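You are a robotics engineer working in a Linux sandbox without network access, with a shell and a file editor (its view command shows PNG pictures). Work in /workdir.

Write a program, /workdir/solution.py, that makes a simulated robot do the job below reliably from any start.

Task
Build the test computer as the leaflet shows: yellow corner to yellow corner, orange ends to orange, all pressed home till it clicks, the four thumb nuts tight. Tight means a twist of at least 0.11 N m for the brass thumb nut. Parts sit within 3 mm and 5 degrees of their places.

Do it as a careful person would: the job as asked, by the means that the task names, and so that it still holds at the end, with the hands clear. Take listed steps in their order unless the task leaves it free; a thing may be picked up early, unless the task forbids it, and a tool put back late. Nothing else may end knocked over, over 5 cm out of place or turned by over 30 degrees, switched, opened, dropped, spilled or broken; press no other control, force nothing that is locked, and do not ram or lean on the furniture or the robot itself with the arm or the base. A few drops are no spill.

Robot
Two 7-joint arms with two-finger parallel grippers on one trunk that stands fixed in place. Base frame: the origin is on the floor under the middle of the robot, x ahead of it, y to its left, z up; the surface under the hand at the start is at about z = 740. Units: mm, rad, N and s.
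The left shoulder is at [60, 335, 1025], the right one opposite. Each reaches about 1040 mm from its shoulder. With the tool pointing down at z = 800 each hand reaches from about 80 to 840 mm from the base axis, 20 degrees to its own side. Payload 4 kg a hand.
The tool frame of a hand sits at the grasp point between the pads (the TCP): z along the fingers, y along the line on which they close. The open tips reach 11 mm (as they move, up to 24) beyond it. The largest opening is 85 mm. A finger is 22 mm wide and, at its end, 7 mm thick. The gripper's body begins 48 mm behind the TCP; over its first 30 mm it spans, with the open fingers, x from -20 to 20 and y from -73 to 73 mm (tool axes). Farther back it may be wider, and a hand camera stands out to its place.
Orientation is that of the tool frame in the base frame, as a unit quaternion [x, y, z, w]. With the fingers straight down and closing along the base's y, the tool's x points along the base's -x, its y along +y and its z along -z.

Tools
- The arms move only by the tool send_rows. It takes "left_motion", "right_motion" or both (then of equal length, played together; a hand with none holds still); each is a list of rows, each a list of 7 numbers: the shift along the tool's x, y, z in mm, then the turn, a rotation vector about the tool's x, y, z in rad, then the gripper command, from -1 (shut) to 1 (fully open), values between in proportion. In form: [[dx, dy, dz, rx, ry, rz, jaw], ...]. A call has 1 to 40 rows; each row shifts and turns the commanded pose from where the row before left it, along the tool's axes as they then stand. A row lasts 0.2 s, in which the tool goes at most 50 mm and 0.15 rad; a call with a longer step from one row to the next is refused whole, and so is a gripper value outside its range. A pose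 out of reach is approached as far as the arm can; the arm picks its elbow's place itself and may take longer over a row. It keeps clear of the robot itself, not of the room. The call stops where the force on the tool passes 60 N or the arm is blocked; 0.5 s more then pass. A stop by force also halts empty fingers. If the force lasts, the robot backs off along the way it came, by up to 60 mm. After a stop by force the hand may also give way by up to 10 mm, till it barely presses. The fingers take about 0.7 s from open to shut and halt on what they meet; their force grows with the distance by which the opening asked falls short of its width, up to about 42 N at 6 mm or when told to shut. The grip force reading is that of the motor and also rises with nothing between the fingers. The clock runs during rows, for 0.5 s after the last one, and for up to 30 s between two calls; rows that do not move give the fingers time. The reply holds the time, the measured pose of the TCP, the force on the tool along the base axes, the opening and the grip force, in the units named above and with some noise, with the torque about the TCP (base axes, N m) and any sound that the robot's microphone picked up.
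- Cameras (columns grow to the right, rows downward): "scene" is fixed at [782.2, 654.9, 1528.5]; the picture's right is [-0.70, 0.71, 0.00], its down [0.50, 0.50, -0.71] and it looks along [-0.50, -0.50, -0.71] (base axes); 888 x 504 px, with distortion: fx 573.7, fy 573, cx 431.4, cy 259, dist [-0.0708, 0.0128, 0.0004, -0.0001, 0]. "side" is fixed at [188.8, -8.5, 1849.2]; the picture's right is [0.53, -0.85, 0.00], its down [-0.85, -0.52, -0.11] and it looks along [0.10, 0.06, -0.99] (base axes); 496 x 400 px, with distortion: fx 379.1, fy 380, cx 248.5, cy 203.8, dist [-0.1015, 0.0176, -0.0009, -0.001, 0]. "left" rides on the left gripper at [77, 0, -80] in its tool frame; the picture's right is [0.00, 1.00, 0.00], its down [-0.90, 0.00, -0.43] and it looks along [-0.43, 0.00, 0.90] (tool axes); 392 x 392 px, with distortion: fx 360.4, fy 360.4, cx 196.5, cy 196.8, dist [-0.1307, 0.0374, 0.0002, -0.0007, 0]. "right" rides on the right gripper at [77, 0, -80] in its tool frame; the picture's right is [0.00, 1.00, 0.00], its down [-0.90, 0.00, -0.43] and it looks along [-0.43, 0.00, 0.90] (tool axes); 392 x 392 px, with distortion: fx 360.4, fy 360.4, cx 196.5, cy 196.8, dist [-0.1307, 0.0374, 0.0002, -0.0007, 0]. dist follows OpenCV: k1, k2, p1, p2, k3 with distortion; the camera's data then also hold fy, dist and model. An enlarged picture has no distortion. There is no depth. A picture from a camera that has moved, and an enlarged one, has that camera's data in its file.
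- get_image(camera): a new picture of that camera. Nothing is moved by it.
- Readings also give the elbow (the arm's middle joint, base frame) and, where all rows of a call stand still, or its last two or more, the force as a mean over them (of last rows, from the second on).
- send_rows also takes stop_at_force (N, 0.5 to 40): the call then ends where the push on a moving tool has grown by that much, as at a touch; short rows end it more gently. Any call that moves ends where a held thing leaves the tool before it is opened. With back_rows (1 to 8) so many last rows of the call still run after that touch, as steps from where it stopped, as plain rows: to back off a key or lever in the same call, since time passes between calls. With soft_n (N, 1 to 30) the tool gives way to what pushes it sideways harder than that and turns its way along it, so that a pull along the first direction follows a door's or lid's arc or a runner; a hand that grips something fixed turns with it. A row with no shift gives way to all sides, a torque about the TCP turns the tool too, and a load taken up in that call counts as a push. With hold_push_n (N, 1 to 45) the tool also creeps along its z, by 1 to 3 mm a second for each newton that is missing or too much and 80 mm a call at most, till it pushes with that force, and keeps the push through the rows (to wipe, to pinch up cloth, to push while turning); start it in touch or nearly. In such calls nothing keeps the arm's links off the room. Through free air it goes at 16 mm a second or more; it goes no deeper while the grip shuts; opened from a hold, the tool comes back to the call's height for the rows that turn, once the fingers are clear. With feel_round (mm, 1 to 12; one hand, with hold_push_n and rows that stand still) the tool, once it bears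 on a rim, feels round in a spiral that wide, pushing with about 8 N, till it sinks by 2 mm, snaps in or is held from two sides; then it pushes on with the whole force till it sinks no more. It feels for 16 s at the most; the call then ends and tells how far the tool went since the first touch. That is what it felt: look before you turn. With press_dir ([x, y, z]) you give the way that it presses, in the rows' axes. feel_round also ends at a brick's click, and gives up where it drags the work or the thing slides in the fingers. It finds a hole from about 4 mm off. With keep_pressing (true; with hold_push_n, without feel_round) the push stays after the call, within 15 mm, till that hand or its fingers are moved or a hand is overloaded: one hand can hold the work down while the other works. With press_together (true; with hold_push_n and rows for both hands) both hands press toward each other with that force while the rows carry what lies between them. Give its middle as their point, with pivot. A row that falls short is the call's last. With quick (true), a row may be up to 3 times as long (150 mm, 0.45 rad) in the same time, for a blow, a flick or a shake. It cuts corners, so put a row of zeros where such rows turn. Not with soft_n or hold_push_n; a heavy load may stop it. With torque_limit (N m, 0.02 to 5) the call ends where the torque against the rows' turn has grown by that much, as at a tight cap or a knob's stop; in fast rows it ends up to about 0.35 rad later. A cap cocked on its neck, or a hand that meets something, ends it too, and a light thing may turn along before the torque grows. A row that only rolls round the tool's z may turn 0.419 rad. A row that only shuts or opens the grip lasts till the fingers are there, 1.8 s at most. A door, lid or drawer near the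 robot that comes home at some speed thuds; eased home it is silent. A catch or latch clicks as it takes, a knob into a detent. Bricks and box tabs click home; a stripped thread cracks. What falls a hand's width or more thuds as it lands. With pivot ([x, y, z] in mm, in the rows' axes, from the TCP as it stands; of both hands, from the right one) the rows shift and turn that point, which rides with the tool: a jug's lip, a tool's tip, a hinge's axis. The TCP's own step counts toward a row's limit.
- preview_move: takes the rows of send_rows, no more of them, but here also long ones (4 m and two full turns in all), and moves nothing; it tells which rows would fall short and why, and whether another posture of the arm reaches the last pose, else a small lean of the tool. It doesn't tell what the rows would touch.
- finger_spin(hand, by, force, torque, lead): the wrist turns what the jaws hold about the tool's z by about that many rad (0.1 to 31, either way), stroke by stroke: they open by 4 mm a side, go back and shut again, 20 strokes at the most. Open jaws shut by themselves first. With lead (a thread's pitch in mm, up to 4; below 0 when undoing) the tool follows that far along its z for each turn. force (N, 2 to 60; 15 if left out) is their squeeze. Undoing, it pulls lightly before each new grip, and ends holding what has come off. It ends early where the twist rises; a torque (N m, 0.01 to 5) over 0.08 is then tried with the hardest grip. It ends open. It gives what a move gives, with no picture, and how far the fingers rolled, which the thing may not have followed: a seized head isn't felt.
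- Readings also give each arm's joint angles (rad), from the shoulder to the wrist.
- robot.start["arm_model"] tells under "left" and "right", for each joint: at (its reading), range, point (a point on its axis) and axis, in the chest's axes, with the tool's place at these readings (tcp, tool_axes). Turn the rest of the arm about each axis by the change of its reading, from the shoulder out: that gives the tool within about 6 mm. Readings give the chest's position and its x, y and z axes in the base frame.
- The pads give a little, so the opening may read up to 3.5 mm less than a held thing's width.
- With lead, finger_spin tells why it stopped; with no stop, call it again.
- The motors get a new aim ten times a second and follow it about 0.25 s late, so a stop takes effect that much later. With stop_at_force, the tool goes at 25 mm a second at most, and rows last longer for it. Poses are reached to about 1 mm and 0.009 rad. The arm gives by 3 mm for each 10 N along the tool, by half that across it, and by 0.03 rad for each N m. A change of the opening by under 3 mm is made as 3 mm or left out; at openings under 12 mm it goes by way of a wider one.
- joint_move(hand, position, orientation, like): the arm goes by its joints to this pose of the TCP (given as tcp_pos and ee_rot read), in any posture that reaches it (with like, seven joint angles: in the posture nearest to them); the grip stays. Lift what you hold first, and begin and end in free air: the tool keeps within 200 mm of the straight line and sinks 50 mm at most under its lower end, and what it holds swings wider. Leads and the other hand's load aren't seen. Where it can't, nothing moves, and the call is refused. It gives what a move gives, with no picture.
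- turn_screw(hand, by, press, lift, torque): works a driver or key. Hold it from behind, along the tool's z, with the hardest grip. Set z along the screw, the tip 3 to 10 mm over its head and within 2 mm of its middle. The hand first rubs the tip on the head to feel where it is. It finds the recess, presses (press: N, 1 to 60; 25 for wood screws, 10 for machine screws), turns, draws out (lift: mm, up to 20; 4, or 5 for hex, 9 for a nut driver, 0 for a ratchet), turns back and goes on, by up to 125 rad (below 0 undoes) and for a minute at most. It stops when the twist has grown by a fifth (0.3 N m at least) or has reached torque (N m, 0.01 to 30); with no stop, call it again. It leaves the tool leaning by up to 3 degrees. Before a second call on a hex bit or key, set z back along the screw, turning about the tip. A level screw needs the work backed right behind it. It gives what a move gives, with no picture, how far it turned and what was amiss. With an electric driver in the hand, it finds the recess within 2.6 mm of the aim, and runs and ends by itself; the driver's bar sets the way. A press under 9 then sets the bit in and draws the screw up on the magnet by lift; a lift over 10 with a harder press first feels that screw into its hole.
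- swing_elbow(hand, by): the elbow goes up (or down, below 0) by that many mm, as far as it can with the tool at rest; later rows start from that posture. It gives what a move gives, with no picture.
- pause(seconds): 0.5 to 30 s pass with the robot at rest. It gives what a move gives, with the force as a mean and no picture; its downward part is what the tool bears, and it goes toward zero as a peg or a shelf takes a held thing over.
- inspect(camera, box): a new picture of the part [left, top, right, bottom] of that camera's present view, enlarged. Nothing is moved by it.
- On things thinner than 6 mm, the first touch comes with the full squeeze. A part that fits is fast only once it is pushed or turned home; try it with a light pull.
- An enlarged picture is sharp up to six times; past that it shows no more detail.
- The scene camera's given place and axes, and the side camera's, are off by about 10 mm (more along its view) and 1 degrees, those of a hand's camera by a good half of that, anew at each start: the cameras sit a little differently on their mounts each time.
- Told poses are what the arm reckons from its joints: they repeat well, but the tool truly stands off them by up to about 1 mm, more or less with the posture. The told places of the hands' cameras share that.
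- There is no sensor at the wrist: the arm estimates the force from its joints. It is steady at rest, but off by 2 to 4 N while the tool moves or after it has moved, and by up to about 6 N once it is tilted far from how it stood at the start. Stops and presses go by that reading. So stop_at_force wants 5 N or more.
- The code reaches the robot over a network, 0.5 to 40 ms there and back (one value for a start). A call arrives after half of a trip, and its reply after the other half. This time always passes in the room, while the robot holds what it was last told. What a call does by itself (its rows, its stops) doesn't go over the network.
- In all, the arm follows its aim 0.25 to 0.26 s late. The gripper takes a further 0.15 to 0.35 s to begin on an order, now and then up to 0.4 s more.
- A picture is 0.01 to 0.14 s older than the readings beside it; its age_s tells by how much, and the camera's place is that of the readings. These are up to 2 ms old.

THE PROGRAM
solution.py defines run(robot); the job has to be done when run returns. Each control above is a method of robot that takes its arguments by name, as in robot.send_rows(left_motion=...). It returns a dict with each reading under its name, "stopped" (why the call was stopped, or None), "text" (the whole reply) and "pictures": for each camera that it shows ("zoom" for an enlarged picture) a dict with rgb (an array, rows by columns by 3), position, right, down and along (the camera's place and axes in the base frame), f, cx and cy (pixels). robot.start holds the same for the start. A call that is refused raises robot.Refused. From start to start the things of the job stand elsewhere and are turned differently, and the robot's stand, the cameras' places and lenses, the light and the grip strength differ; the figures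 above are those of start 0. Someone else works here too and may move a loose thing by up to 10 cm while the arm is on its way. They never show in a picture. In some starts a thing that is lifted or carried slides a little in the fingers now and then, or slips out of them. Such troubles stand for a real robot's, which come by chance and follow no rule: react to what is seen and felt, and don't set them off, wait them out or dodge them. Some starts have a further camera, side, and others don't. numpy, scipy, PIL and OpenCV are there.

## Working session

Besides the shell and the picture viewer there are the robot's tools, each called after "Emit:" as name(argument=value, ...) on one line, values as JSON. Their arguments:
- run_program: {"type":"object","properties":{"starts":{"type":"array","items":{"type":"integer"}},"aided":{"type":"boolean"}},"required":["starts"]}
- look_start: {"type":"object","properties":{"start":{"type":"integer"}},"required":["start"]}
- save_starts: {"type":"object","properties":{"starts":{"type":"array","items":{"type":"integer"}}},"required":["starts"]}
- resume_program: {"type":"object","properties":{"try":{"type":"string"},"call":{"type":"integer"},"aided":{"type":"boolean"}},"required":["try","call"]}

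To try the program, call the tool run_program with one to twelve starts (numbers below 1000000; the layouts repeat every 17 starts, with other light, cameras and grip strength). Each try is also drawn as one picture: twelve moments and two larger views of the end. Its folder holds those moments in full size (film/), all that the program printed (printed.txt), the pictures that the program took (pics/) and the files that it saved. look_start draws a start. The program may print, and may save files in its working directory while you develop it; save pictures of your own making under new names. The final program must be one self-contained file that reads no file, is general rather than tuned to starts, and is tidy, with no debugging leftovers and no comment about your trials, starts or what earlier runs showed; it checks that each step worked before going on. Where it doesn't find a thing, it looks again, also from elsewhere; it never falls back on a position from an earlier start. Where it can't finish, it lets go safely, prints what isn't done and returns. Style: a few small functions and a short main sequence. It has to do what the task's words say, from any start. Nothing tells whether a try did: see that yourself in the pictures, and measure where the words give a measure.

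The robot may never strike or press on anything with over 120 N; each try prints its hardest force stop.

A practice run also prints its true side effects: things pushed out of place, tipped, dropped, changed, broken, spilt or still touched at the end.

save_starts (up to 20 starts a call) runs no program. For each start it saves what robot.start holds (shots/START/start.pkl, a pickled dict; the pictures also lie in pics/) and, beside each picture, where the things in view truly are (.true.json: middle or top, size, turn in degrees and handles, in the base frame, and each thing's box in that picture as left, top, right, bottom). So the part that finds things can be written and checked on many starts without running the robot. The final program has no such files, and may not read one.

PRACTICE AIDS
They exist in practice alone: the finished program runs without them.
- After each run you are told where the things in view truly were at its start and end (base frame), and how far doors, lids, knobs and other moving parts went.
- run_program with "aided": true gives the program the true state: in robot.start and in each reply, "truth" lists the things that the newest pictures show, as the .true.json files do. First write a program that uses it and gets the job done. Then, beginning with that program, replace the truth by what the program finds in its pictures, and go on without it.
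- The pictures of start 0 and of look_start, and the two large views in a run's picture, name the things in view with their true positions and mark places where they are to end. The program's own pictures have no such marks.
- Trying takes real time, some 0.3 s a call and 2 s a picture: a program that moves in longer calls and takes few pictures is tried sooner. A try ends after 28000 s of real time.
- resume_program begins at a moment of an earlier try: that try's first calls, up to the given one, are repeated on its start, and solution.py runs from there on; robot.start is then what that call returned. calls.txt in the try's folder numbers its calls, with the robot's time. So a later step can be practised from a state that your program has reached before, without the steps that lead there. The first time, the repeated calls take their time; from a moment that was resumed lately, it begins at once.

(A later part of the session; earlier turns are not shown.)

View /workdir/w/a.png

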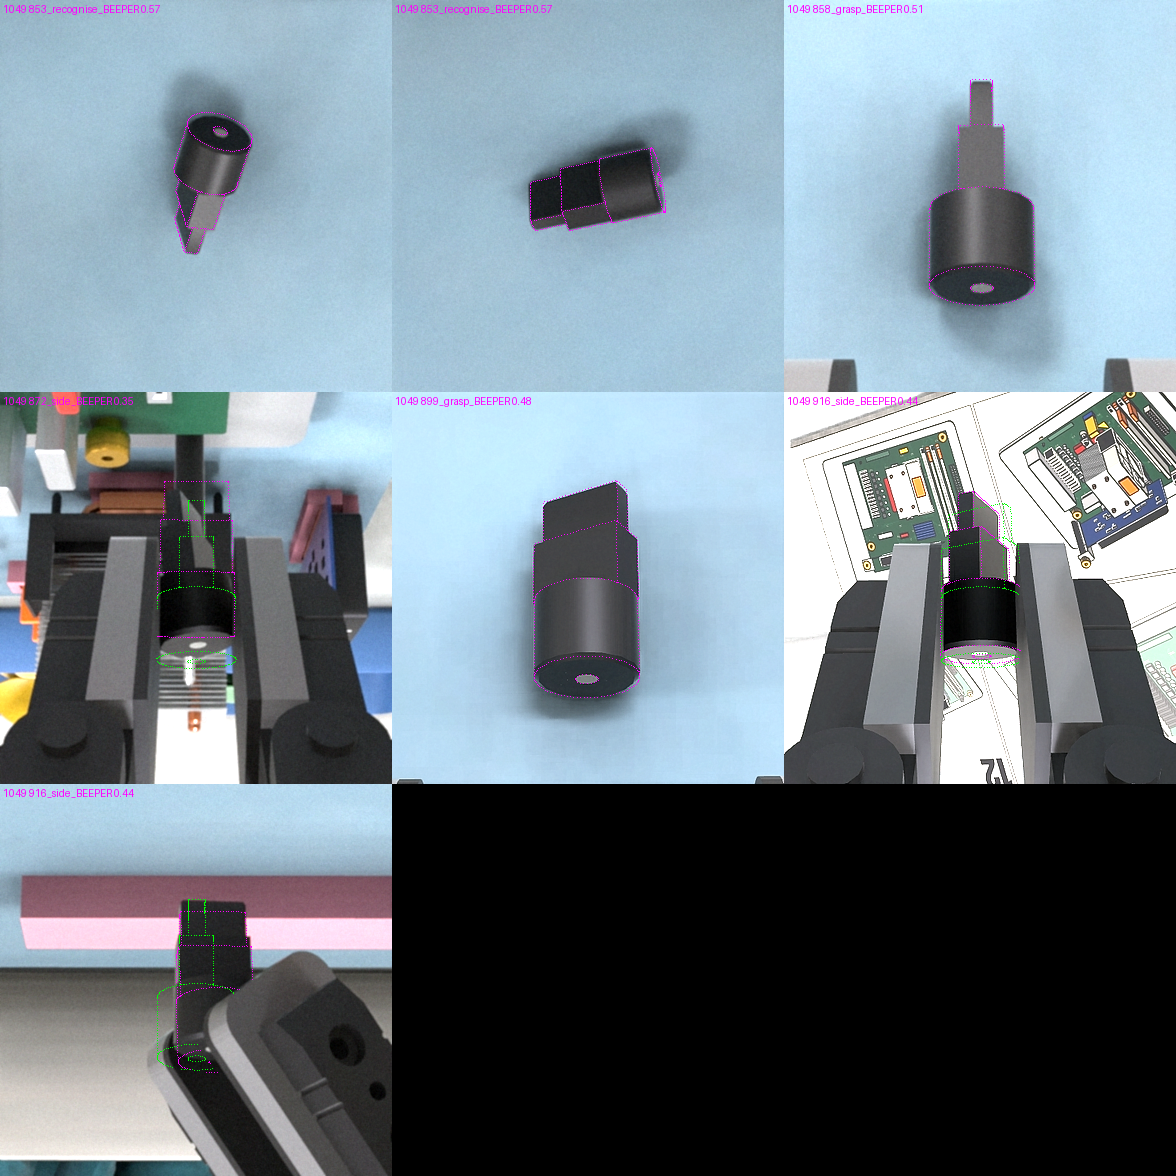

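```bash
cd /workdir; wc w/src/*.py; cat w/build.sh
```

```text
  177   996  7715 w/src/a_geometry.py
  190  1984 13469 w/src/b_models.py
  239  1783 13482 w/src/c_vision.py
  218  1252 10531 w/src/d_arm.py
  166  1134  8347 w/src/e_bench.py
  257  2022 14944 w/src/f_find.py
  152  1174  9706 w/src/g_plan.py
  287  1716 13176 w/src/h_skills.py
   83   269  2652 w/src/z_main.py
 1769 12330 94022 total
#!/bin/bash
# build.sh [flags as python] -> solution.py = src + dev (+ flags);  build.sh final -> src only
cd /workdir
if [ "$1" = final ]; then cat w/src/*.py > solution.py; else { cat w/src/*.py w/dev.py; for a in "$@"; do if [ -f "$a" ]; then cat "$a"; else echo "$a"; fi; done; } > solution.py; fi
python3 -m py_compile solution.py
```

```bash
cd /workdir; cat w/src/h_skills.py
```

```text
# ---------------------------------------------------------------- taking hold and letting go

RESTING, FIXED, UPRIGHT = (5, 5, 0.05, 1, 1, 5), (1, 1, 0.1, 0.1, 0.1, 0.2), (2, 2, 0.05, 0.1, 0.1, 0.1)


def approach(bench, hand, T, opening):
    hand.set_jaws(min(opening, hand.opening))
    travel(bench, hand, T)
    hand.set_jaws(opening)


def withdraw(hand, opening):
    """Open the fingers and back off along them; a held part stays where it is."""
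    part, tool, hand.part = hand.part, hand.tool(), None
    if part:
        part.pose = tool @ hand.held
    hand.set_jaws(opening)
    hand.follow([tool @ shift(z=-12)], stride=6, rest=0)
    hand.follow([tool @ shift(z=-50)], stride=20, rest=2)


def levelled(solid, T):
    """The pose T with those of its axes made level that nearly are."""
    middle, slopes = shift(*carry(T, solid.middle)), T[2, :3] * (np.abs(T[2, :3]) < 0.026)
    return middle @ twist((0, 0, 0, *np.cross((0, 0, 1), T[:3, :3] @ slopes))) @ inv(middle) @ T


def grasp(bench, part, move):
    """Close the hand on the part after a last look at it."""
    hand, grip = move.hand, move.grip
    part.tire_of(grip)
    approach(bench, hand, part.pose @ move.place @ shift(z=-50), move.opening)
    pose, score = refit(bench, hand, part.solid, part.pose, RESTING, 5, [part], hand.tool() if bench.other(hand).part else SAME)
    if score < SEEN:
        raise Trouble(f"the {part.name} is not where it was")
    T = (levelled(part.solid, pose) if part.large else pose) @ move.place
    bite = 1.0 * (part.solid is PROCESSOR)  # the rounded fingertips ride over a rim that they barely meet
    for side in (0, 0.7, -0.7):
        hand.settle(T @ shift(y=side, z=-36))
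        blocked = any(hand.feel(T @ shift(y=side, z=bite), 9, stride) for stride in (3, 1.2)) and apart(hand.tool(), T)[0] > 2
        if not blocked:
            hand.set_jaws(0)
            break
    if blocked or not -4 < hand.read("width") - grip.width < 3 + 0.04 * grip.width:
        withdraw(hand, move.opening)
        raise Trouble(f"the fingers missed the {part.name}")
    hand.part, hand.move, hand.held = part, move, inv(move.place)
    hand.held[[0, 2], 3] += (inv(hand.tool()) @ T)[[0, 2], 3]


def take(bench, part, move):
    grasp(bench, part, move)
    part.lose()
    hand, T = move.hand, move.hand.tool()
    if not hand.comes_free() or hand.feel(shift(z=part.travel + 8) @ T, 25, 3):
        withdraw(hand, move.opening)
        part.seated = bool(part.presses) and bench.in_place(part, part.last)
        raise Trouble(f"the {part.name} is fast")
    hand.follow([shift(z=part.travel + 40) @ T], stride=24)
    if (inward := TABLE_EDGE + 120 - (inv(bench.frame) @ T)[0, 3]) > 10:
        pass_to(bench, hand, shift(x=inward) @ hand.tool())


def hand_over(bench, first, second):
    giver, part = first.hand, first.hand.part
    travel(bench, giver, first.goal @ inv(giver.held))
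    giver.follow([])
    check_hold(bench, giver, True)
    part.pose = giver.tool() @ giver.held
    try:
        grasp(bench, part, second)
        withdraw(giver, first.release)
    finally:
        part.pose = None


def set_down(bench, hand, pose, opening):
    part, T = hand.part, pose @ inv(hand.held)
    travel(bench, hand, shift(z=25) @ T)
    hand.feel(shift(z=-2) @ T, 7, 2)
    withdraw(hand, opening)
    part.lose()


def nudge(bench, part, move):
    hand, T = move.hand, part.pose @ move.place
    approach(bench, hand, shift(z=30) @ T, 0)
    hand.settle(shift(z=20) @ T)
    if not hand.feel(T, 7, 2):
        hand.feel(move.goal @ move.place, 12, 3)
        part.pose = move.goal
    hand.follow([shift(z=40) @ hand.tool()], stride=10)
    part.lose()


def put_away(bench, hand):
    """Lay the held part back where it was taken, else on a free part of the mat, else on whatever is under it."""
    planner = Planner(bench, hand.part)
    for pose in itertools.chain([shift(z=1) @ hand.part.last], planner.rests(hand.part.last), planner.rests(hand.tool() @ hand.held)):
        T = pose @ inv(hand.held)
        (cost,), (opening,) = access(T, np.zeros((1, 3)), hand.move.grip.width, planner.obstacles)
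        if np.isfinite(cost) and posture(hand, T, planner.obstacles) is not None:
            with contextlib.suppress(Trouble):
                set_down(bench, hand, pose, opening)
        if not hand.part:
            return
    with contextlib.suppress(Trouble):
        hand.feel(shift(z=-300) @ hand.tool(), 7, 4)
        withdraw(hand, hand.move.release)


def measure_slip(bench, hand, guess):
    """The held part's pose, however far it has slid or turned between the pads; with the score of that fit."""
    part, tool, grip = hand.part, hand.tool(), hand.move.grip
    solid, was = part.solid, tool @ hand.held
    point, radius, pinch = carry(was, solid.middle), solid.radius + 15, tool @ shift(z=tip_reach(grip.width) - 5)
    views = [bench.look(hand, point, radius, part), *survey(bench, point, radius, 2, part, slants=(70, 55, 85, 40))]
    slips = [pinch @ turn("y", degrees) @ inv(pinch) @ was @ turn("z", roll)
             for degrees in range(-40, 41, 2) for roll in (range(-75, 91, 15) if grip.rolls else [0])]
    guesses = [guess, *search(solid, slips, views, (10, 0, 14), solid.radius / 50 + 0.4, 6, tool)]
    loose, axes = (5, 0.15, 5, 0.7, 10, 0.7 + 15 * grip.rolls), tool @ turn("y", np.degrees(np.arctan2(*hand.held[[0, 2], 2])))
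    T, score = max((fit(solid, start, views, 1.5, loose, 0.3, 16, axes) for start in guesses), key=lambda found: found[1])
    if len(views) == 1 and not part.large:  # one view does not tell how far away a small thing is
        ray = unit(carry(T, solid.middle) - views[0].pose[:3, 3])
        T = shift(*ray * (ray @ (point - carry(T, solid.middle)))) @ T
    return T, score


def check_hold(bench, hand, doubt):
    """Measure how the part sits in the fingers; where that is in doubt, with the other camera as well."""
    part, tool = hand.part, hand.tool()
    solid, was = part.solid, tool @ hand.held
    view = bench.look(hand, carry(was, solid.middle), solid.radius + 5, part)
    (T, score), (unturned, _) = (fit(solid, was, [view], 2, (2, 0.15, 0.05, *loose), rounds=16, axes=tool @ SIGHT_PLACE)
                                 for loose in ((0.7, 2, 0.7), (0.001, 0.001, 0.001)))
    distance, angle = apart(was @ shift(*solid.middle), T @ shift(*solid.middle))
    if doubt or score < SEEN or distance > 1.5 or angle > (2.3 if part.large else 3.7):
        T, score = measure_slip(bench, hand, T)
    elif part.large:
        T = unturned
    if score > 0.7 * SEEN:
        hand.held = inv(tool) @ T


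# ---------------------------------------------------------------- fitting and pressing home

SPOTS = 1.35 * np.array([(0, 0), (1, 0), (0, -1), (-1, 0), (0, 1), (1, -1), (-1, -1), (-1, 1), (1, 1)])


def aim(bench, hand, doubt):
    """Hover over the held part's place and find that place anew; gives the part's pose there."""
    part, goal = hand.part, bench.goal(hand.part, hand.move.goal)
    for rise, unsure in ((70, True), (0, False))[not doubt:]:
        travel(bench, hand, shift(z=part.travel + 18 + rise) @ goal @ inv(hand.held))
        hand.follow([])
        check_hold(bench, hand, unsure)
    if part.solid is NUT:
        T, score = refit(bench, hand, STUD, goal, UPRIGHT, 2.5 + 2 * doubt, [bench.board, PLATE])
        return shift(z=NUT_REST) @ (T if score > RECOGNISED else goal)
    base = next(other for other in bench.parts if other.solid is (COOLER if part.solid is FAN else BOARD))
    if base is not part:
        T, score = refit(bench, hand, base.solid, base.pose, FIXED, 3 + 2 * doubt, [base], focus=(goal[:3, 3], 80))
        if score > SEEN:
            return T @ inv(base.pose) @ goal
    return goal


def insert(hand, T, firmly):
    """Lower the held part toward T and push on if it gives way; gives its heights over T at the touch and at the end."""
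    def offset():
        return hand.tool()[:3, 3] - T[:3, 3]

    part, clicks = hand.part, hand.link.clicks
    hand.feel(shift(z=-8) @ T, 7)
    touch = offset()[2]
    if part.presses:
        hand.push(TRIAL)
        if hand.link.clicks == clicks and (firmly or offset()[2] < max(touch - 0.7, part.travel - 1.5)):
            hand.push(part.force)
    return touch, offset()[2]


def try_spots(hand, T, doubt):
    """Try the spots round T till the held part goes in, or slides in the fingers; tells whether it went in."""
    part, clicks, rim, hover = hand.part, hand.link.clicks, 0, hand.part.travel + 8
    for spot in SPOTS if doubt else SPOTS[:5]:
        hand.settle(shift(*spot, hover) @ T)
        touch, end = insert(hand, shift(*spot) @ T, doubt)
        if (part.presses and hand.link.clicks > clicks) or abs(touch) < 2.2:
            return True
        if not hand.comes_free():
            hand.push(part.force + 4 if part.presses else 5)
            return True
        rim, hover = max(rim, touch), max(rim, touch, part.travel) + 3.5
        if end < rim - 2:
            break
        hand.rise_to(T[2, 3] + hover)
    hand.rise_to(T[2, 3] + part.travel + 18)
    return False


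def place(bench, hand):
    """Bring the held part into its place and let go of it; after a miss it is measured anew."""
    part = hand.part
    for doubt in (part.solid is BEEPER, True, True):
        goal = aim(bench, hand, doubt)
        T = goal @ inv(hand.held)
        if room(hand, T, bench.obstacles(), hand.load(False)) < -2.5:
            raise Trouble(f"the {part.name} has slid too far in the fingers")
        travel(bench, hand, shift(z=part.travel + 14) @ T)
        if try_spots(hand, T, doubt):
            withdraw(hand, hand.move.release)
            part.pose = goal
            return
    raise Trouble(f"the {part.name} does not go into its place")


def press(bench, part):
    """Press the part home with the fingertips, till it clicks."""
    obstacles, clicks = bench.obstacles(part), bench.link.clicks
    poses = [(hand, part.pose @ place, width) for hand in bench.hands for place, width in part.presses]
    ways = [(effort(hand, q) + (hand is not bench.active), hand, T, width) for hand, T, width in poses
            if clearance(T, obstacles, bare(width, width)) > 1 and (q := posture(hand, T, obstacles)) is not None]
    if not ways:
        raise Trouble(f"no room to press the {part.name}")
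    _, hand, T, width = min(ways, key=lambda way: way[0])
    approach(bench, hand, shift(z=25) @ T, width)
    for force in (30, 40):
        if bench.link.clicks == clicks:
            hand.settle(shift(z=7) @ T)
            hand.feel(shift(z=-force / 2) @ T, force)
    hand.follow([shift(z=35) @ T], stride=12)
    if bench.link.clicks == clicks:
        raise Trouble(f"the {part.name} did not click")


def check_seat(bench, part):
    confirm(bench, part)
    if part.pose is None or not bench.in_place(part, part.pose):
        raise Trouble(f"the {part.name} is not in its place")


# ---------------------------------------------------------------- tightening

def free_swing(hand, pose, obstacles):
    """The longest run of upright grips that the hand can roll through clockwise round a nut."""
    poses = [pose @ turn("z", -a) @ shift(z=9.7 + tip_reach(16)) @ DOWN for a in range(0, 360, 8)]
    free = [clearance(T, obstacles, bare(14, 24)) > 2 and posture(hand, T, obstacles) is not None for T in poses]
    runs = [[T for _, T in run] for ok, run in itertools.groupby(zip(free * 2, poses * 2), key=lambda pair: pair[0]) if ok]
    return max(runs, key=len, default=[])[:30]


def run_down(hand, stroke, total):
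    """Roll a nut on in strokes, with a grip so light that it slips once the nut bears."""
    n, rows = int(stroke / 0.41) + 1, []
    for opening, sign in ((13.5, 1), (24, -1)):
        rows += [[0, 0, 0, 0, 0, sign * stroke / n * (i > 0), opening / 42.5 - 1] for i in range(n + 1)]
    strokes, batch = int(total / stroke) + 1, 40 // len(rows)
    for done in range(0, strokes, batch):
        if hand.link.act("send_rows", **{f"{hand.side}_motion": rows * min(batch, strokes - done)})["stopped"]:
            raise Trouble("the hand was stopped while it turned a nut")


def tighten(bench, nut):
    seat = shift(*nut.pose[:2, 3], bench.goals(nut)[0][2, 3])
    hand, swing = max(((hand, free_swing(hand, seat, bench.obstacles(nut))) for hand in bench.hands),
                      key=lambda way: len(way[1]) + 4 * (way[0] is bench.active))
    if len(swing) < 4:
        raise Trouble("no room to turn the nut")
    approach(bench, hand, shift(z=30) @ swing[0], 24)
    pose, score = refit(bench, hand, NUT, nut.pose, UPRIGHT, 3, [nut])
    if score < SEEN:
        raise Trouble("the nut is not on its stud")
    start, stroke = shift(*(pose - seat)[:2, 3]) @ swing[0], np.radians(8 * (len(swing) - 1))
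    for total in (44, 8, 8, 16):
        hand.settle(start)
        run_down(hand, stroke, total)
        hand.settle(start)
        tight = "twist" in str(bench.link.act("finger_spin", hand=hand.side, by=min(stroke, 1.2), force=20, torque=0.16, lead=0.7)["stopped"])
        if tight:
            break
    withdraw(hand, 25)
    if not tight:
        raise Trouble("the nut does not come tight")
    nut.pose = seat
```

```bash
cd /workdir; cat w/src/z_main.py w/src/g_plan.py w/src/d_arm.py
```

```text
# ---------------------------------------------------------------- the job

def find(bench, part):
    for _ in range(3):
        with contextlib.suppress(Trouble):
            watch(bench)
            locate(bench, [part])
        if part.pose is not None:
            return
    raise Trouble(f"the {part.name} was not found")


def fetch(bench, part):
    """Get the part into a hand, with a grip that suits its place; gives that hand."""
    for _ in range(4):
        moves, ready = Planner(bench, part).plan()
        if moves[0].grip is None:
            nudge(bench, part, moves[0])
        else:
            take(bench, part, moves[0])
            if len(moves) > 1:
                hand_over(bench, *moves)
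            if ready:
                return moves[-1].hand
            set_down(bench, moves[0].hand, moves[0].goal, moves[0].release)
        find(bench, part)
    raise Trouble(f"the {part.name} does not come to lie well")


def mount(bench, part, anew):
    """Bring the part to its place, if it is not there or is to be taken anew, and make it fast."""
    clicks = bench.link.clicks
    if anew or not bench.in_place(part, part.pose):
        hand = fetch(bench, part)
        clicks = bench.link.clicks
        place(bench, hand)
    if part.solid is NUT:
        tighten(bench, part)
    elif not part.presses or bench.link.clicks == clicks:
        check_seat(bench, part)
        if part.presses:
            press(bench, part)
    part.seated = True


def build_in(bench, part):
    """Mount a part; after a mishap lay it down, look again and start over."""
    bench.before = overlook(bench)
    for attempt in range(1, 16):
        find(bench, part)
        try:
            mount(bench, part, anew=attempt % 2)
        except Trouble as trouble:
            print(f"Attempt {attempt}: {trouble}.")
        if part.seated:
            return
        for hand in bench.hands:
            if hand.part:
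                put_away(bench, hand)
        part.lose()
        part.troubled = True
        overlook(bench)
    raise Trouble(f"the {part.name} could not be mounted")


def run(robot):
    bench = Bench(robot)
    try:
        for hand in bench.hands:
            calibrate(hand)
        find_kit(bench)
        find_leaflet(bench)
        take_stock(bench)
        for part in bench.parts:
            build_in(bench, part)
        print("The computer is built.")
    except Trouble as trouble:
        print(f"Stopped: {trouble}. Not mounted: {', '.join(part.name for part in bench.parts if not part.seated)}.")
    for hand in bench.hands:
        with contextlib.suppress(Trouble):
            park(bench, hand)


# ---------------------------------------------------------------- choosing grips

Move = collections.namedtuple("Move", "cost hand grip place opening goal release")
Way = collections.namedtuple("Way", "cost moves ready")


def access(T, moves, width, obstacles):
    """For each shift of the tool from T: what the tightness round a thing of that width costs, and the best opening."""
    def gap(solid, place=SAME):
        return gaps(solid.at(T @ place), obstacles, moves @ T[:3, :3].T)

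    behind = np.minimum(gap(WRIST), gap(WRIST, shift(z=-45))) - 6
    openings = np.clip(width + np.array([14, 9, 5]), 12, 85)
    spare = np.array([np.minimum(behind, gap(fingers(width, opening))) if behind.max() > 0.5 else behind for opening in openings])
    costs = np.where(spare > 0.5, 2 / np.maximum(spare, 0.5) + 12 / (openings - width)[:, None], np.inf)
    hidden = gap(SIGHT, shift(z=-15) @ SIGHT_PLACE) < 0
    return costs.min(0) + 3 * hidden + max(slant(T @ SIGHT_PLACE) - 45, 0) / 15, openings[costs.argmin(0)]


def steady_attitudes(solid):
    """Those of the solid's square attitudes in which it stays put on a flat top."""
    weights = solid.pieces[:, 3:6].prod(1)
    for R in (SAME, turn("x", 90), turn("x", -90), turn("y", 90), turn("y", -90)):
        corners = carry(R, solid.corners - weights @ solid.pieces[:, :3] / weights.sum())
        feet = corners[corners[:, 2] < corners[:, 2].min() + 1]
        if min(*-feet[:, :2].min(0), *feet[:, :2].max(0)) > -0.2 * feet[0, 2]:
            yield R


def cheapest(options, count):
    return min(itertools.islice(options, count), key=lambda option: option.cost, default=None)


class Planner:
    """Ways to bring one part to its place: at once, after laying it down anew, or by passing it to the other hand."""

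    def __init__(self, bench, part, *extra):
        self.bench, self.part, self.goals = bench, part, bench.goals(part)
        self.obstacles, self.known = np.vstack([bench.obstacles(part), *extra]), {}

    def access(self, pose, grip):
        key = grip, pose.tobytes()
            self.known[key] = access(pose @ grip.pose, grip.shifts[0], grip.width, self.obstacles)

    def moves(self, start, goals, care=20):
        """Moves with one grip from start to one of the goals, the less leaning ones first."""
        options = [(grip.cost + (lean / 40) ** 2 + (slant(goal @ grip.pose) / care) ** 2, grip, goal)
                   for grip in self.part.grips if (lean := slant(start @ grip.pose)) < 66 for goal in goals if slant(goal @ grip.pose) < 71]
        for cost, grip, goal in sorted(options, key=lambda option: option[0]):
            if not len(grip.shifts[0]) or np.isinf(self.access(start, grip)[0]).all():
                continue
            (taking, openings), (leaving, releases) = self.access(start, grip), self.access(goal, grip)
            costs = cost + grip.shifts[1] + taking + leaving + bool(self.part.presses) * grip.shifts[2] * (40 / care) ** 2
            k = costs.argmin()
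            place = grip.pose @ shift(*grip.shifts[0][k])
            for hand in self.bench.hands if np.isfinite(costs[k]) else ():
                postures = [posture(hand, pose @ place, self.obstacles) for pose in (start, goal)]
                if all(q is not None for q in postures):
                    yield Move(costs[k] + effort(hand, *postures) / 6, hand, grip, place, openings[k], goal, releases[k])

    def rests(self, like):
        """Poses on free parts of the mat, steady or in the attitude of the given pose."""
        solid, frame = self.part.solid, self.bench.frame
        clutter = np.vstack([other.at(T) for other, T in self.bench.things(self.part) if other is not FLOORING])
        spots = np.array(list(itertools.product(range(-80, 140, 20), range(-380, 380, 20), [MAT]))) @ frame[:3, :3].T
        free = gaps(Solid([box(2 * solid.radius + 20, 2 * solid.radius + 20, (0, 60))]).at(frame), clutter, spots)
        free += 40 * (free > 0) - np.linalg.norm(frame[:3, 3] + spots - like[:3, 3], axis=1) / 20
        for _ in range(4):
            spot = spots[free.argmax()]
            free[np.linalg.norm(spots - spot, axis=1) < 130] -= 99
            for yaw, R in itertools.product(range(0, 360, 45), [shift(*-like[:3, 3]) @ like, *steady_attitudes(solid)]):
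                T = turn("z", yaw) @ R @ shift(*-solid.middle)
                yield shift(*frame[:3, 3] + spot) @ shift(z=0.5 - carry(T, solid.corners)[:, 2].min()) @ T

    def lay_downs(self, start):
        return filter(None, (cheapest(self.moves(start, [rest], 40), 4) for rest in self.rests(start)))

    def meeting(self, *moves):
        """A pose of the part in which both hands reach their grips with their arms clear of each other; or None."""
        poses = shift(self.bench.frame[0, 3] + 30, 0, 880) @ attitudes(360)[::5] @ shift(*-self.part.solid.middle)
        strain = sum((((poses @ move.place @ shift(z=-310))[:, :3, 3] - move.hand.arm.shoulder - (330, 0, 150)) ** 2).sum(1) for move in moves)
        for pose in (shift(z=rise) @ poses[k] for rise in (0, 110) for k in np.argsort(strain)[:80]):
            if all(clearance(pose @ move.place, self.obstacles, bare(0, 85)) > 15 for move in moves):
                postures = [posture(move.hand, pose @ move.place, self.obstacles) for move in moves]
                if all(q is not None for q in postures) and gaps(*(move.hand.arm.limbs(q) for move, q in zip(moves, postures))) > 30:
                    return pose
        return None

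    def directly(self, start):
        return (Way(move.cost, [move], True) for move in self.moves(start, self.goals))

    def by_regrip(self, start):
        for first in self.lay_downs(start):
            if then := cheapest(self.directly(first.goal), 4):
                yield Way(first.cost + then.cost, [first], False)

    def by_handover(self, start):
        for first, goal in itertools.product(itertools.islice(self.moves(start, [start], 90), 40), self.goals[:2]):
            release = min(first.grip.width + 12, 85)
            giver = np.vstack([solid.at(goal @ first.place @ shift(z=-back)) for solid, _ in bare(first.grip.width, release) for back in (0, 25, 50)])
            giver[:, 3:6] += 2.5
            second = cheapest((move for move in Planner(self.bench, self.part, giver).moves(goal, [goal]) if move.hand is not first.hand), 4)
            meeting = second and self.meeting(first, second)
            if meeting is not None:
                yield Way(first.cost + second.cost, [first._replace(goal=meeting, release=release), second], True)

    def by_trial(self, start):
        """Lay the part down more upright or more in the open; the fingers may turn it as they close."""
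        middle = shift(*carry(start, self.part.solid.middle))
        for degrees in (0, -15, 15, -30, 30):
            skew = inv(start) @ middle @ turn("z", degrees) @ inv(middle) @ start
            for move in self.lay_downs(start @ skew):
                yield Way(move.cost + 60 + abs(degrees) - 10 * move.goal[2, 2], [move._replace(place=skew @ move.place, goal=move.goal @ inv(skew))], False)

    def shove(self, pieces, way):
        """A hand and a pose from which its closed fingertips can push the part's pieces along the way; or None."""
        body, (tips, _), (wrist, _) = pieces[self.part.solid.body], *bare(0, 0)
        behind = np.outer(np.arange(-50, 0), unit(way[-1]))
        for lean, rise, bearing, roll in itertools.product((0, 20, 35), (0, 2), ROUND, (0, 90)):
            T = shift(*body[:3] + (0, 0, rise + lean / 8)) @ turn("z", bearing) @ turn("x", lean) @ turn("z", roll) @ DOWN @ shift(z=-tip_reach(0))
            T = shift(*behind[(gaps(tips.at(T), pieces, behind) < 1.5).argmax() - 1]) @ T
            if gaps(tips.at(T), self.obstacles, way).min() > 0.5 and gaps(wrist.at(T), self.obstacles, way).min() > 7:
                for hand in self.bench.hands:
                    if all(posture(hand, P, self.obstacles) is not None for P in (T, shift(*way[-1]) @ T)):
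                        return hand, T
        return None

    def by_nudge(self, start):
        """Push the part out of a tight spot, along what it lies on."""
        pieces, slim = self.part.solid.at(start), self.part.solid.at(start)
        slim[:, 3:6] = np.maximum(slim[:, 3:6] - 2.5, 0.1)
        foot = Solid([box(1, 1, (carry(start, self.part.solid.corners)[:, 2].min() - 6, start[2, 3]))]).at(shift(*carry(start, self.part.solid.middle)[:2]))
        for length, bearing in itertools.product((12, 25, 45, 75), range(0, 360, 15)):
            way = carry(turn("z", bearing), np.linspace(0, (length, 0, 0), 12))
            goal, spare = shift(*way[-1]) @ start, gaps(slim, self.obstacles, way)
            if spare.min() > min(spare[0], 0) - 0.1 and gaps(foot, self.obstacles, 1.2 * way).max() < 0 and (shove := self.shove(pieces, way)):
                then = cheapest(self.moves(goal, [goal], 90), 2)
                yield Way(70 + (then.cost + length / 10 if then else 99 - length / 10), [Move(0, shove[0], None, inv(start) @ shove[1], 0, goal, 0)], False)

    def plan(self):
        """The moves to make next, and whether they end over the part's place."""
        ways = []
        for options, count, enough in ((self.directly, 24, 26), (self.by_regrip, 12, 45), (self.by_handover, 6, 70),
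                                       (self.by_trial, 24, 85), (self.by_nudge, None, np.inf)):
            ways += itertools.islice(options(self.part.pose), count)
            if ways and cheapest(ways, None).cost < enough:
                return cheapest(ways, None)[1:]
        raise Trouble(f"no way was found to get hold of the {self.part.name}")


# ---------------------------------------------------------------- one arm with its gripper and camera

class Linkage:
    """The kinematics of one arm, in the base frame."""

    def __init__(self, start, side):
        model, chest = start["arm_model"][side], np.array(start["chest position"])
        self.zero, self.limits = np.array(model["at"]), np.array(model["range"])
        self.points, self.axes = np.array(model["point"]) + chest, unit(np.array(model["axis"]))
        self.tool = shift(*(chest + model["tcp"]))
        self.tool[:3, :3] = np.array(model["tool_axes"]).T
        self.shoulder = self.points[1]

    def forward(self, q):
        """The tool's pose, and a point and the direction of each joint's axis."""
        turns = Rotation.from_rotvec(self.axes * (q - self.zero)[:, None]).as_matrix()
        R, t, points, axes = np.eye(3), np.zeros(3), np.zeros((7, 3)), np.zeros((7, 3))
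        for i in range(7):
            points[i], axes[i] = R @ self.points[i] + t, R @ self.axes[i]
            R = R @ turns[i]
            t = points[i] - R @ self.points[i]
        T = shift(*t)
        T[:3, :3] = R
        return T @ self.tool, points, axes

    def solve(self, T):
        """Joint angles with the elbow up that reach T well inside their ranges, or None."""
        wrist = carry(T, (0, 0, -310)) - self.shoulder
        length = np.linalg.norm(wrist)
        if not 255 < length < 722:
            return None
        bend = np.arccos((length ** 2 - 421 ** 2 - 314 ** 2) / (2 * 421 * 314))
        lean = np.arccos(wrist[2] / length) - np.arcsin(314 * np.sin(bend) / length)
        q = np.array([np.arctan2(wrist[1], wrist[0]) * self.axes[0, 2], lean, 0, bend, 0, np.pi - lean - bend, 0])
        for _ in range(25):
            now, points, axes = self.forward(q)
            error = np.r_[(T[:3, 3] - now[:3, 3]) / 300, untwist(T @ inv(now))[3:]]
            if np.abs(error).max() < 1e-3:
                q = (q + np.pi) % (2 * np.pi) - np.pi
                if q[5] < 0:
                    q[4:] = (q[4:] * (1, -1, 1) + (2 * np.pi, np.pi, 2 * np.pi)) % (2 * np.pi) - np.pi
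                room = np.minimum(q - self.limits[:, 0], self.limits[:, 1] - q)
                return q if np.all(room > (0.3, 0.2, 0, 0.04, 0.3, 0.1, 0.25)) and q[5] > 0.3 else None
            J = np.delete(np.c_[np.cross(axes, now[:3, 3] - points) / 300, axes], 2, axis=0)
            step = np.linalg.solve(J @ J.T + 1e-3 * np.eye(6), J @ error)
            q += np.insert(step / max(1, np.abs(step).max()), 2, 0)
        return None

    def limbs(self, q):
        """The upper arm and the forearm as boxes."""
        _, points, axes = self.forward(q)
        rows = []
        for A, B, hinge in ((points[1], points[3], axes[1]), (points[3], points[5], axes[3])):
            along = unit(B - A)
            across = unit(np.cross(along, hinge))
            rows.append(np.r_[(A + B) / 2, 48, 68, np.linalg.norm(B - A) / 2 + 45, across, np.cross(along, across), along])
        return np.array(rows)

    def raised(self, T, height):
        """The pose that much higher, drawn in as far as the arm's length asks."""
        wrist = carry(T, (0, 0, -310)) + (0, 0, height) - self.shoulder
        excess = np.linalg.norm(wrist[:2]) - np.sqrt(max(715 ** 2 - wrist[2] ** 2, 0))
        return shift(*-unit(wrist[:2]) * np.clip(excess, 0, height), height) @ T

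    def sweep(self, A, qa, B, qb):
        """Tool poses with their joint angles from A to B, along a straight line in joint angles."""
        fine = [self.forward(qa + (qb - qa) * s)[0] for s in np.linspace(0, 1, 9)]
        n = int(max(max(d / 45, a / 7.8) for d, a in map(apart, fine, fine[1:])) * 8) + 1
        first, last = untwist(inv(fine[0]) @ A), untwist(inv(fine[-1]) @ B)
        return [(self.forward(qa + (qb - qa) * s)[0] @ twist(first + (last - first) * s), qa + (qb - qa) * s) for s in np.linspace(0, 1, n + 1)[1:]]


MOUNT = shift(77, 0, -80) @ turn("y", -25.45) @ turn("z", 90)
REST, BERTH = np.array([-0.4, 0.05, 0, 1.65, 0, 1.44, 0]), Solid([box(230, 230, (-310, 125))])


def bare(narrow, wide):
    """The solids of an empty gripper, with their poses in the tool's frame."""
    return [(fingers(narrow, wide), SAME), (WRIST, SAME)]


class Link:
    """The robot with its latest readings."""

    def __init__(self, robot):
        self.robot, self.readings, self.clicks = robot, robot.start, 0

    def act(self, control, **arguments):
        try:
            self.readings = getattr(self.robot, control)(**arguments)
        except self.robot.Refused as refusal:
            raise Trouble(f"{control} was refused: {refusal}")
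        self.clicks += len(re.findall("snap|click", str(self.readings.get("heard"))))
        return self.readings


class Hand:
    def __init__(self, link, side):
        self.link, self.side = link, side
        self.arm = Linkage(link.readings, side)
        self.lens = link.readings["pictures"][side]
        self.mount, self.white, self.opening, self.tare = MOUNT, cast(self.lens["rgb"]), 85.0, 0.0
        self.part = self.move = self.held = self.barred = None

    def read(self, name):
        return np.array(self.link.readings[f"{self.side}_{name}"], float)

    def tool(self):
        T = shift(*self.read("tcp_pos"))
        T[:3, :3] = Rotation.from_quat(self.read("ee_rot")).as_matrix()
        return T

    def send(self, steps, **options):
        rows = [[*map(float, step), self.opening / 42.5 - 1] for step in steps]
        reply = self.link.act("send_rows", **{f"{self.side}_motion": rows}, **options)
        if "left the tool" in str(reply["stopped"]):
            self.link.act("pause", seconds=1.5)
        if self.part and self.read("width") < 1.5:
            part, self.part = self.part, None
            part.last = self.tool() @ self.held
            raise Trouble(f"the {part.name} has left the fingers")
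        return reply

    def follow(self, poses, stride=48, rest=1, **options):
        """Move through the poses; gives the last reply."""
        poses, steps = [self.tool(), *poses], []
        for A, B in zip(poses, poses[1:]):
            v = untwist(inv(A) @ B)
            n = int(np.ceil(max(np.linalg.norm(v[:3]) / stride, np.linalg.norm(v[3:]) / 0.145) - 1e-4))
            steps += [np.r_[v[:3] / n @ twist(v * i / n)[:3, :3], v[3:] / n] for i in range(n)]
        steps += [np.zeros(6)] * max(rest, not steps)
        for i in range(0, len(steps), 40):
            reply = self.send(steps[i:i + 40], **options)
            if reply["stopped"]:
                break
        return reply

    def settle(self, T):
        """Go to T in a straight line, take out what is left of the error and note the force that reads there."""
        for _ in range(3):
            self.follow([T], stride=12)
            distance, angle = apart(self.tool(), T)
            if distance < 0.35 and angle < 0.3:
                break
        self.tare = self.read("ft_force")[2]

    def feel(self, T, force, stride=1.2):
        """Creep toward T till the push has grown by force; tells whether it did."""
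        return bool(self.follow([T], stride, rest=0, stop_at_force=force)["stopped"])

    def push(self, force):
        """Bear straight down with that force, giving way sideways, then ease off to a light touch."""
        down = (-self.tool()[2, :3]).tolist()
        self.send([np.zeros(6)] * 6, hold_push_n=force, press_dir=down, soft_n=3)
        self.send([np.zeros(6)] * 3, hold_push_n=5, press_dir=down)

    def comes_free(self):
        """Pull lightly upward; tells whether what is held follows, else eases off again."""
        start = self.tool()
        self.follow([shift(z=6.5) @ start], stride=3, rest=3)
        if self.read("ft_force")[2] > self.tare - 9:
            return True
        self.follow([start], stride=3)
        self.push(5)
        return False

    def rise_to(self, height):
        self.follow([shift(z=height - self.tool()[2, 3]) @ self.tool()], stride=8)

    def resting_place(self):
        return self.arm.forward(np.r_[REST[:6], np.clip(self.read("joint angles")[6], -2.5, 2.5)])[0]

    def cross(self, poses, stride):
        """Follow a long way in stages, raising the elbow wherever it has sunk."""
        for stage in np.array_split(poses, len(poses) // 22 + 1):
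            if len(poses) > 6 and abs(self.read("joint angles")[2]) > 0.5:
                self.link.act("swing_elbow", hand=self.side, by=300)
            stopped = self.follow(stage, stride)["stopped"]
            if stopped:
                self.follow([], rest=4)
                raise Trouble(f"the {self.side} arm was stopped: {stopped}")

    def load(self, with_part=True):
        """The solids that ride with the tool, with their poses in its frame."""
        width = round(float(self.read("width")))
        return bare(width, width) + ([(self.part.solid, self.held)] if self.part and with_part else [])

    def boxes(self):
        return np.vstack([self.arm.limbs(self.read("joint angles")), *(solid.at(self.tool() @ T) for solid, T in self.load())])

    def set_jaws(self, opening):
        if opening != self.opening:
            self.opening = float(opening)
            self.send([np.zeros(6)])

    def look(self, point, radius, screens=()):
        """An enlarged picture of a ball round the point."""
        ray = carry(inv(self.tool() @ self.mount), point)
        flat, (k1, k2) = ray[:2] / ray[2], self.lens["dist"][:2]
        square = min(flat @ flat, 1.0)
        centre = self.lens["f"] * flat * (1 + k1 * square + k2 * square ** 2) + (self.lens["cx"], self.lens["cy"])
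        size = np.array(self.lens["rgb"].shape[1::-1])
        half = np.clip(self.lens["f"] * radius / ray[2], 32, size.min() / 2)
        centre = np.clip(centre, half, size - half)
        window = [int(round(v)) for v in (*(centre - half), *(centre + half))]
        picture = self.link.robot.inspect(camera=self.side, box=window)["pictures"]["zoom"]
        T = shift(*self.read("tcp_pos"))
        T[:3, :3] = Rotation.from_matrix(np.c_[picture["right"], picture["down"], picture["along"]] @ MOUNT[:3, :3].T).as_matrix()
        view = View(picture, T @ self.mount, self.white, screens)
        view.hand, view.tool = self, T
        return view


def viewpoint(point, distance, bearing, slant):
    """The tool pose from which the camera sees the point, looking toward bearing at slant degrees from plumb."""
    return shift(*point) @ turn("z", bearing) @ turn("y", -slant) @ DOWN @ turn("z", 90) @ shift(z=-distance) @ inv(MOUNT)
```

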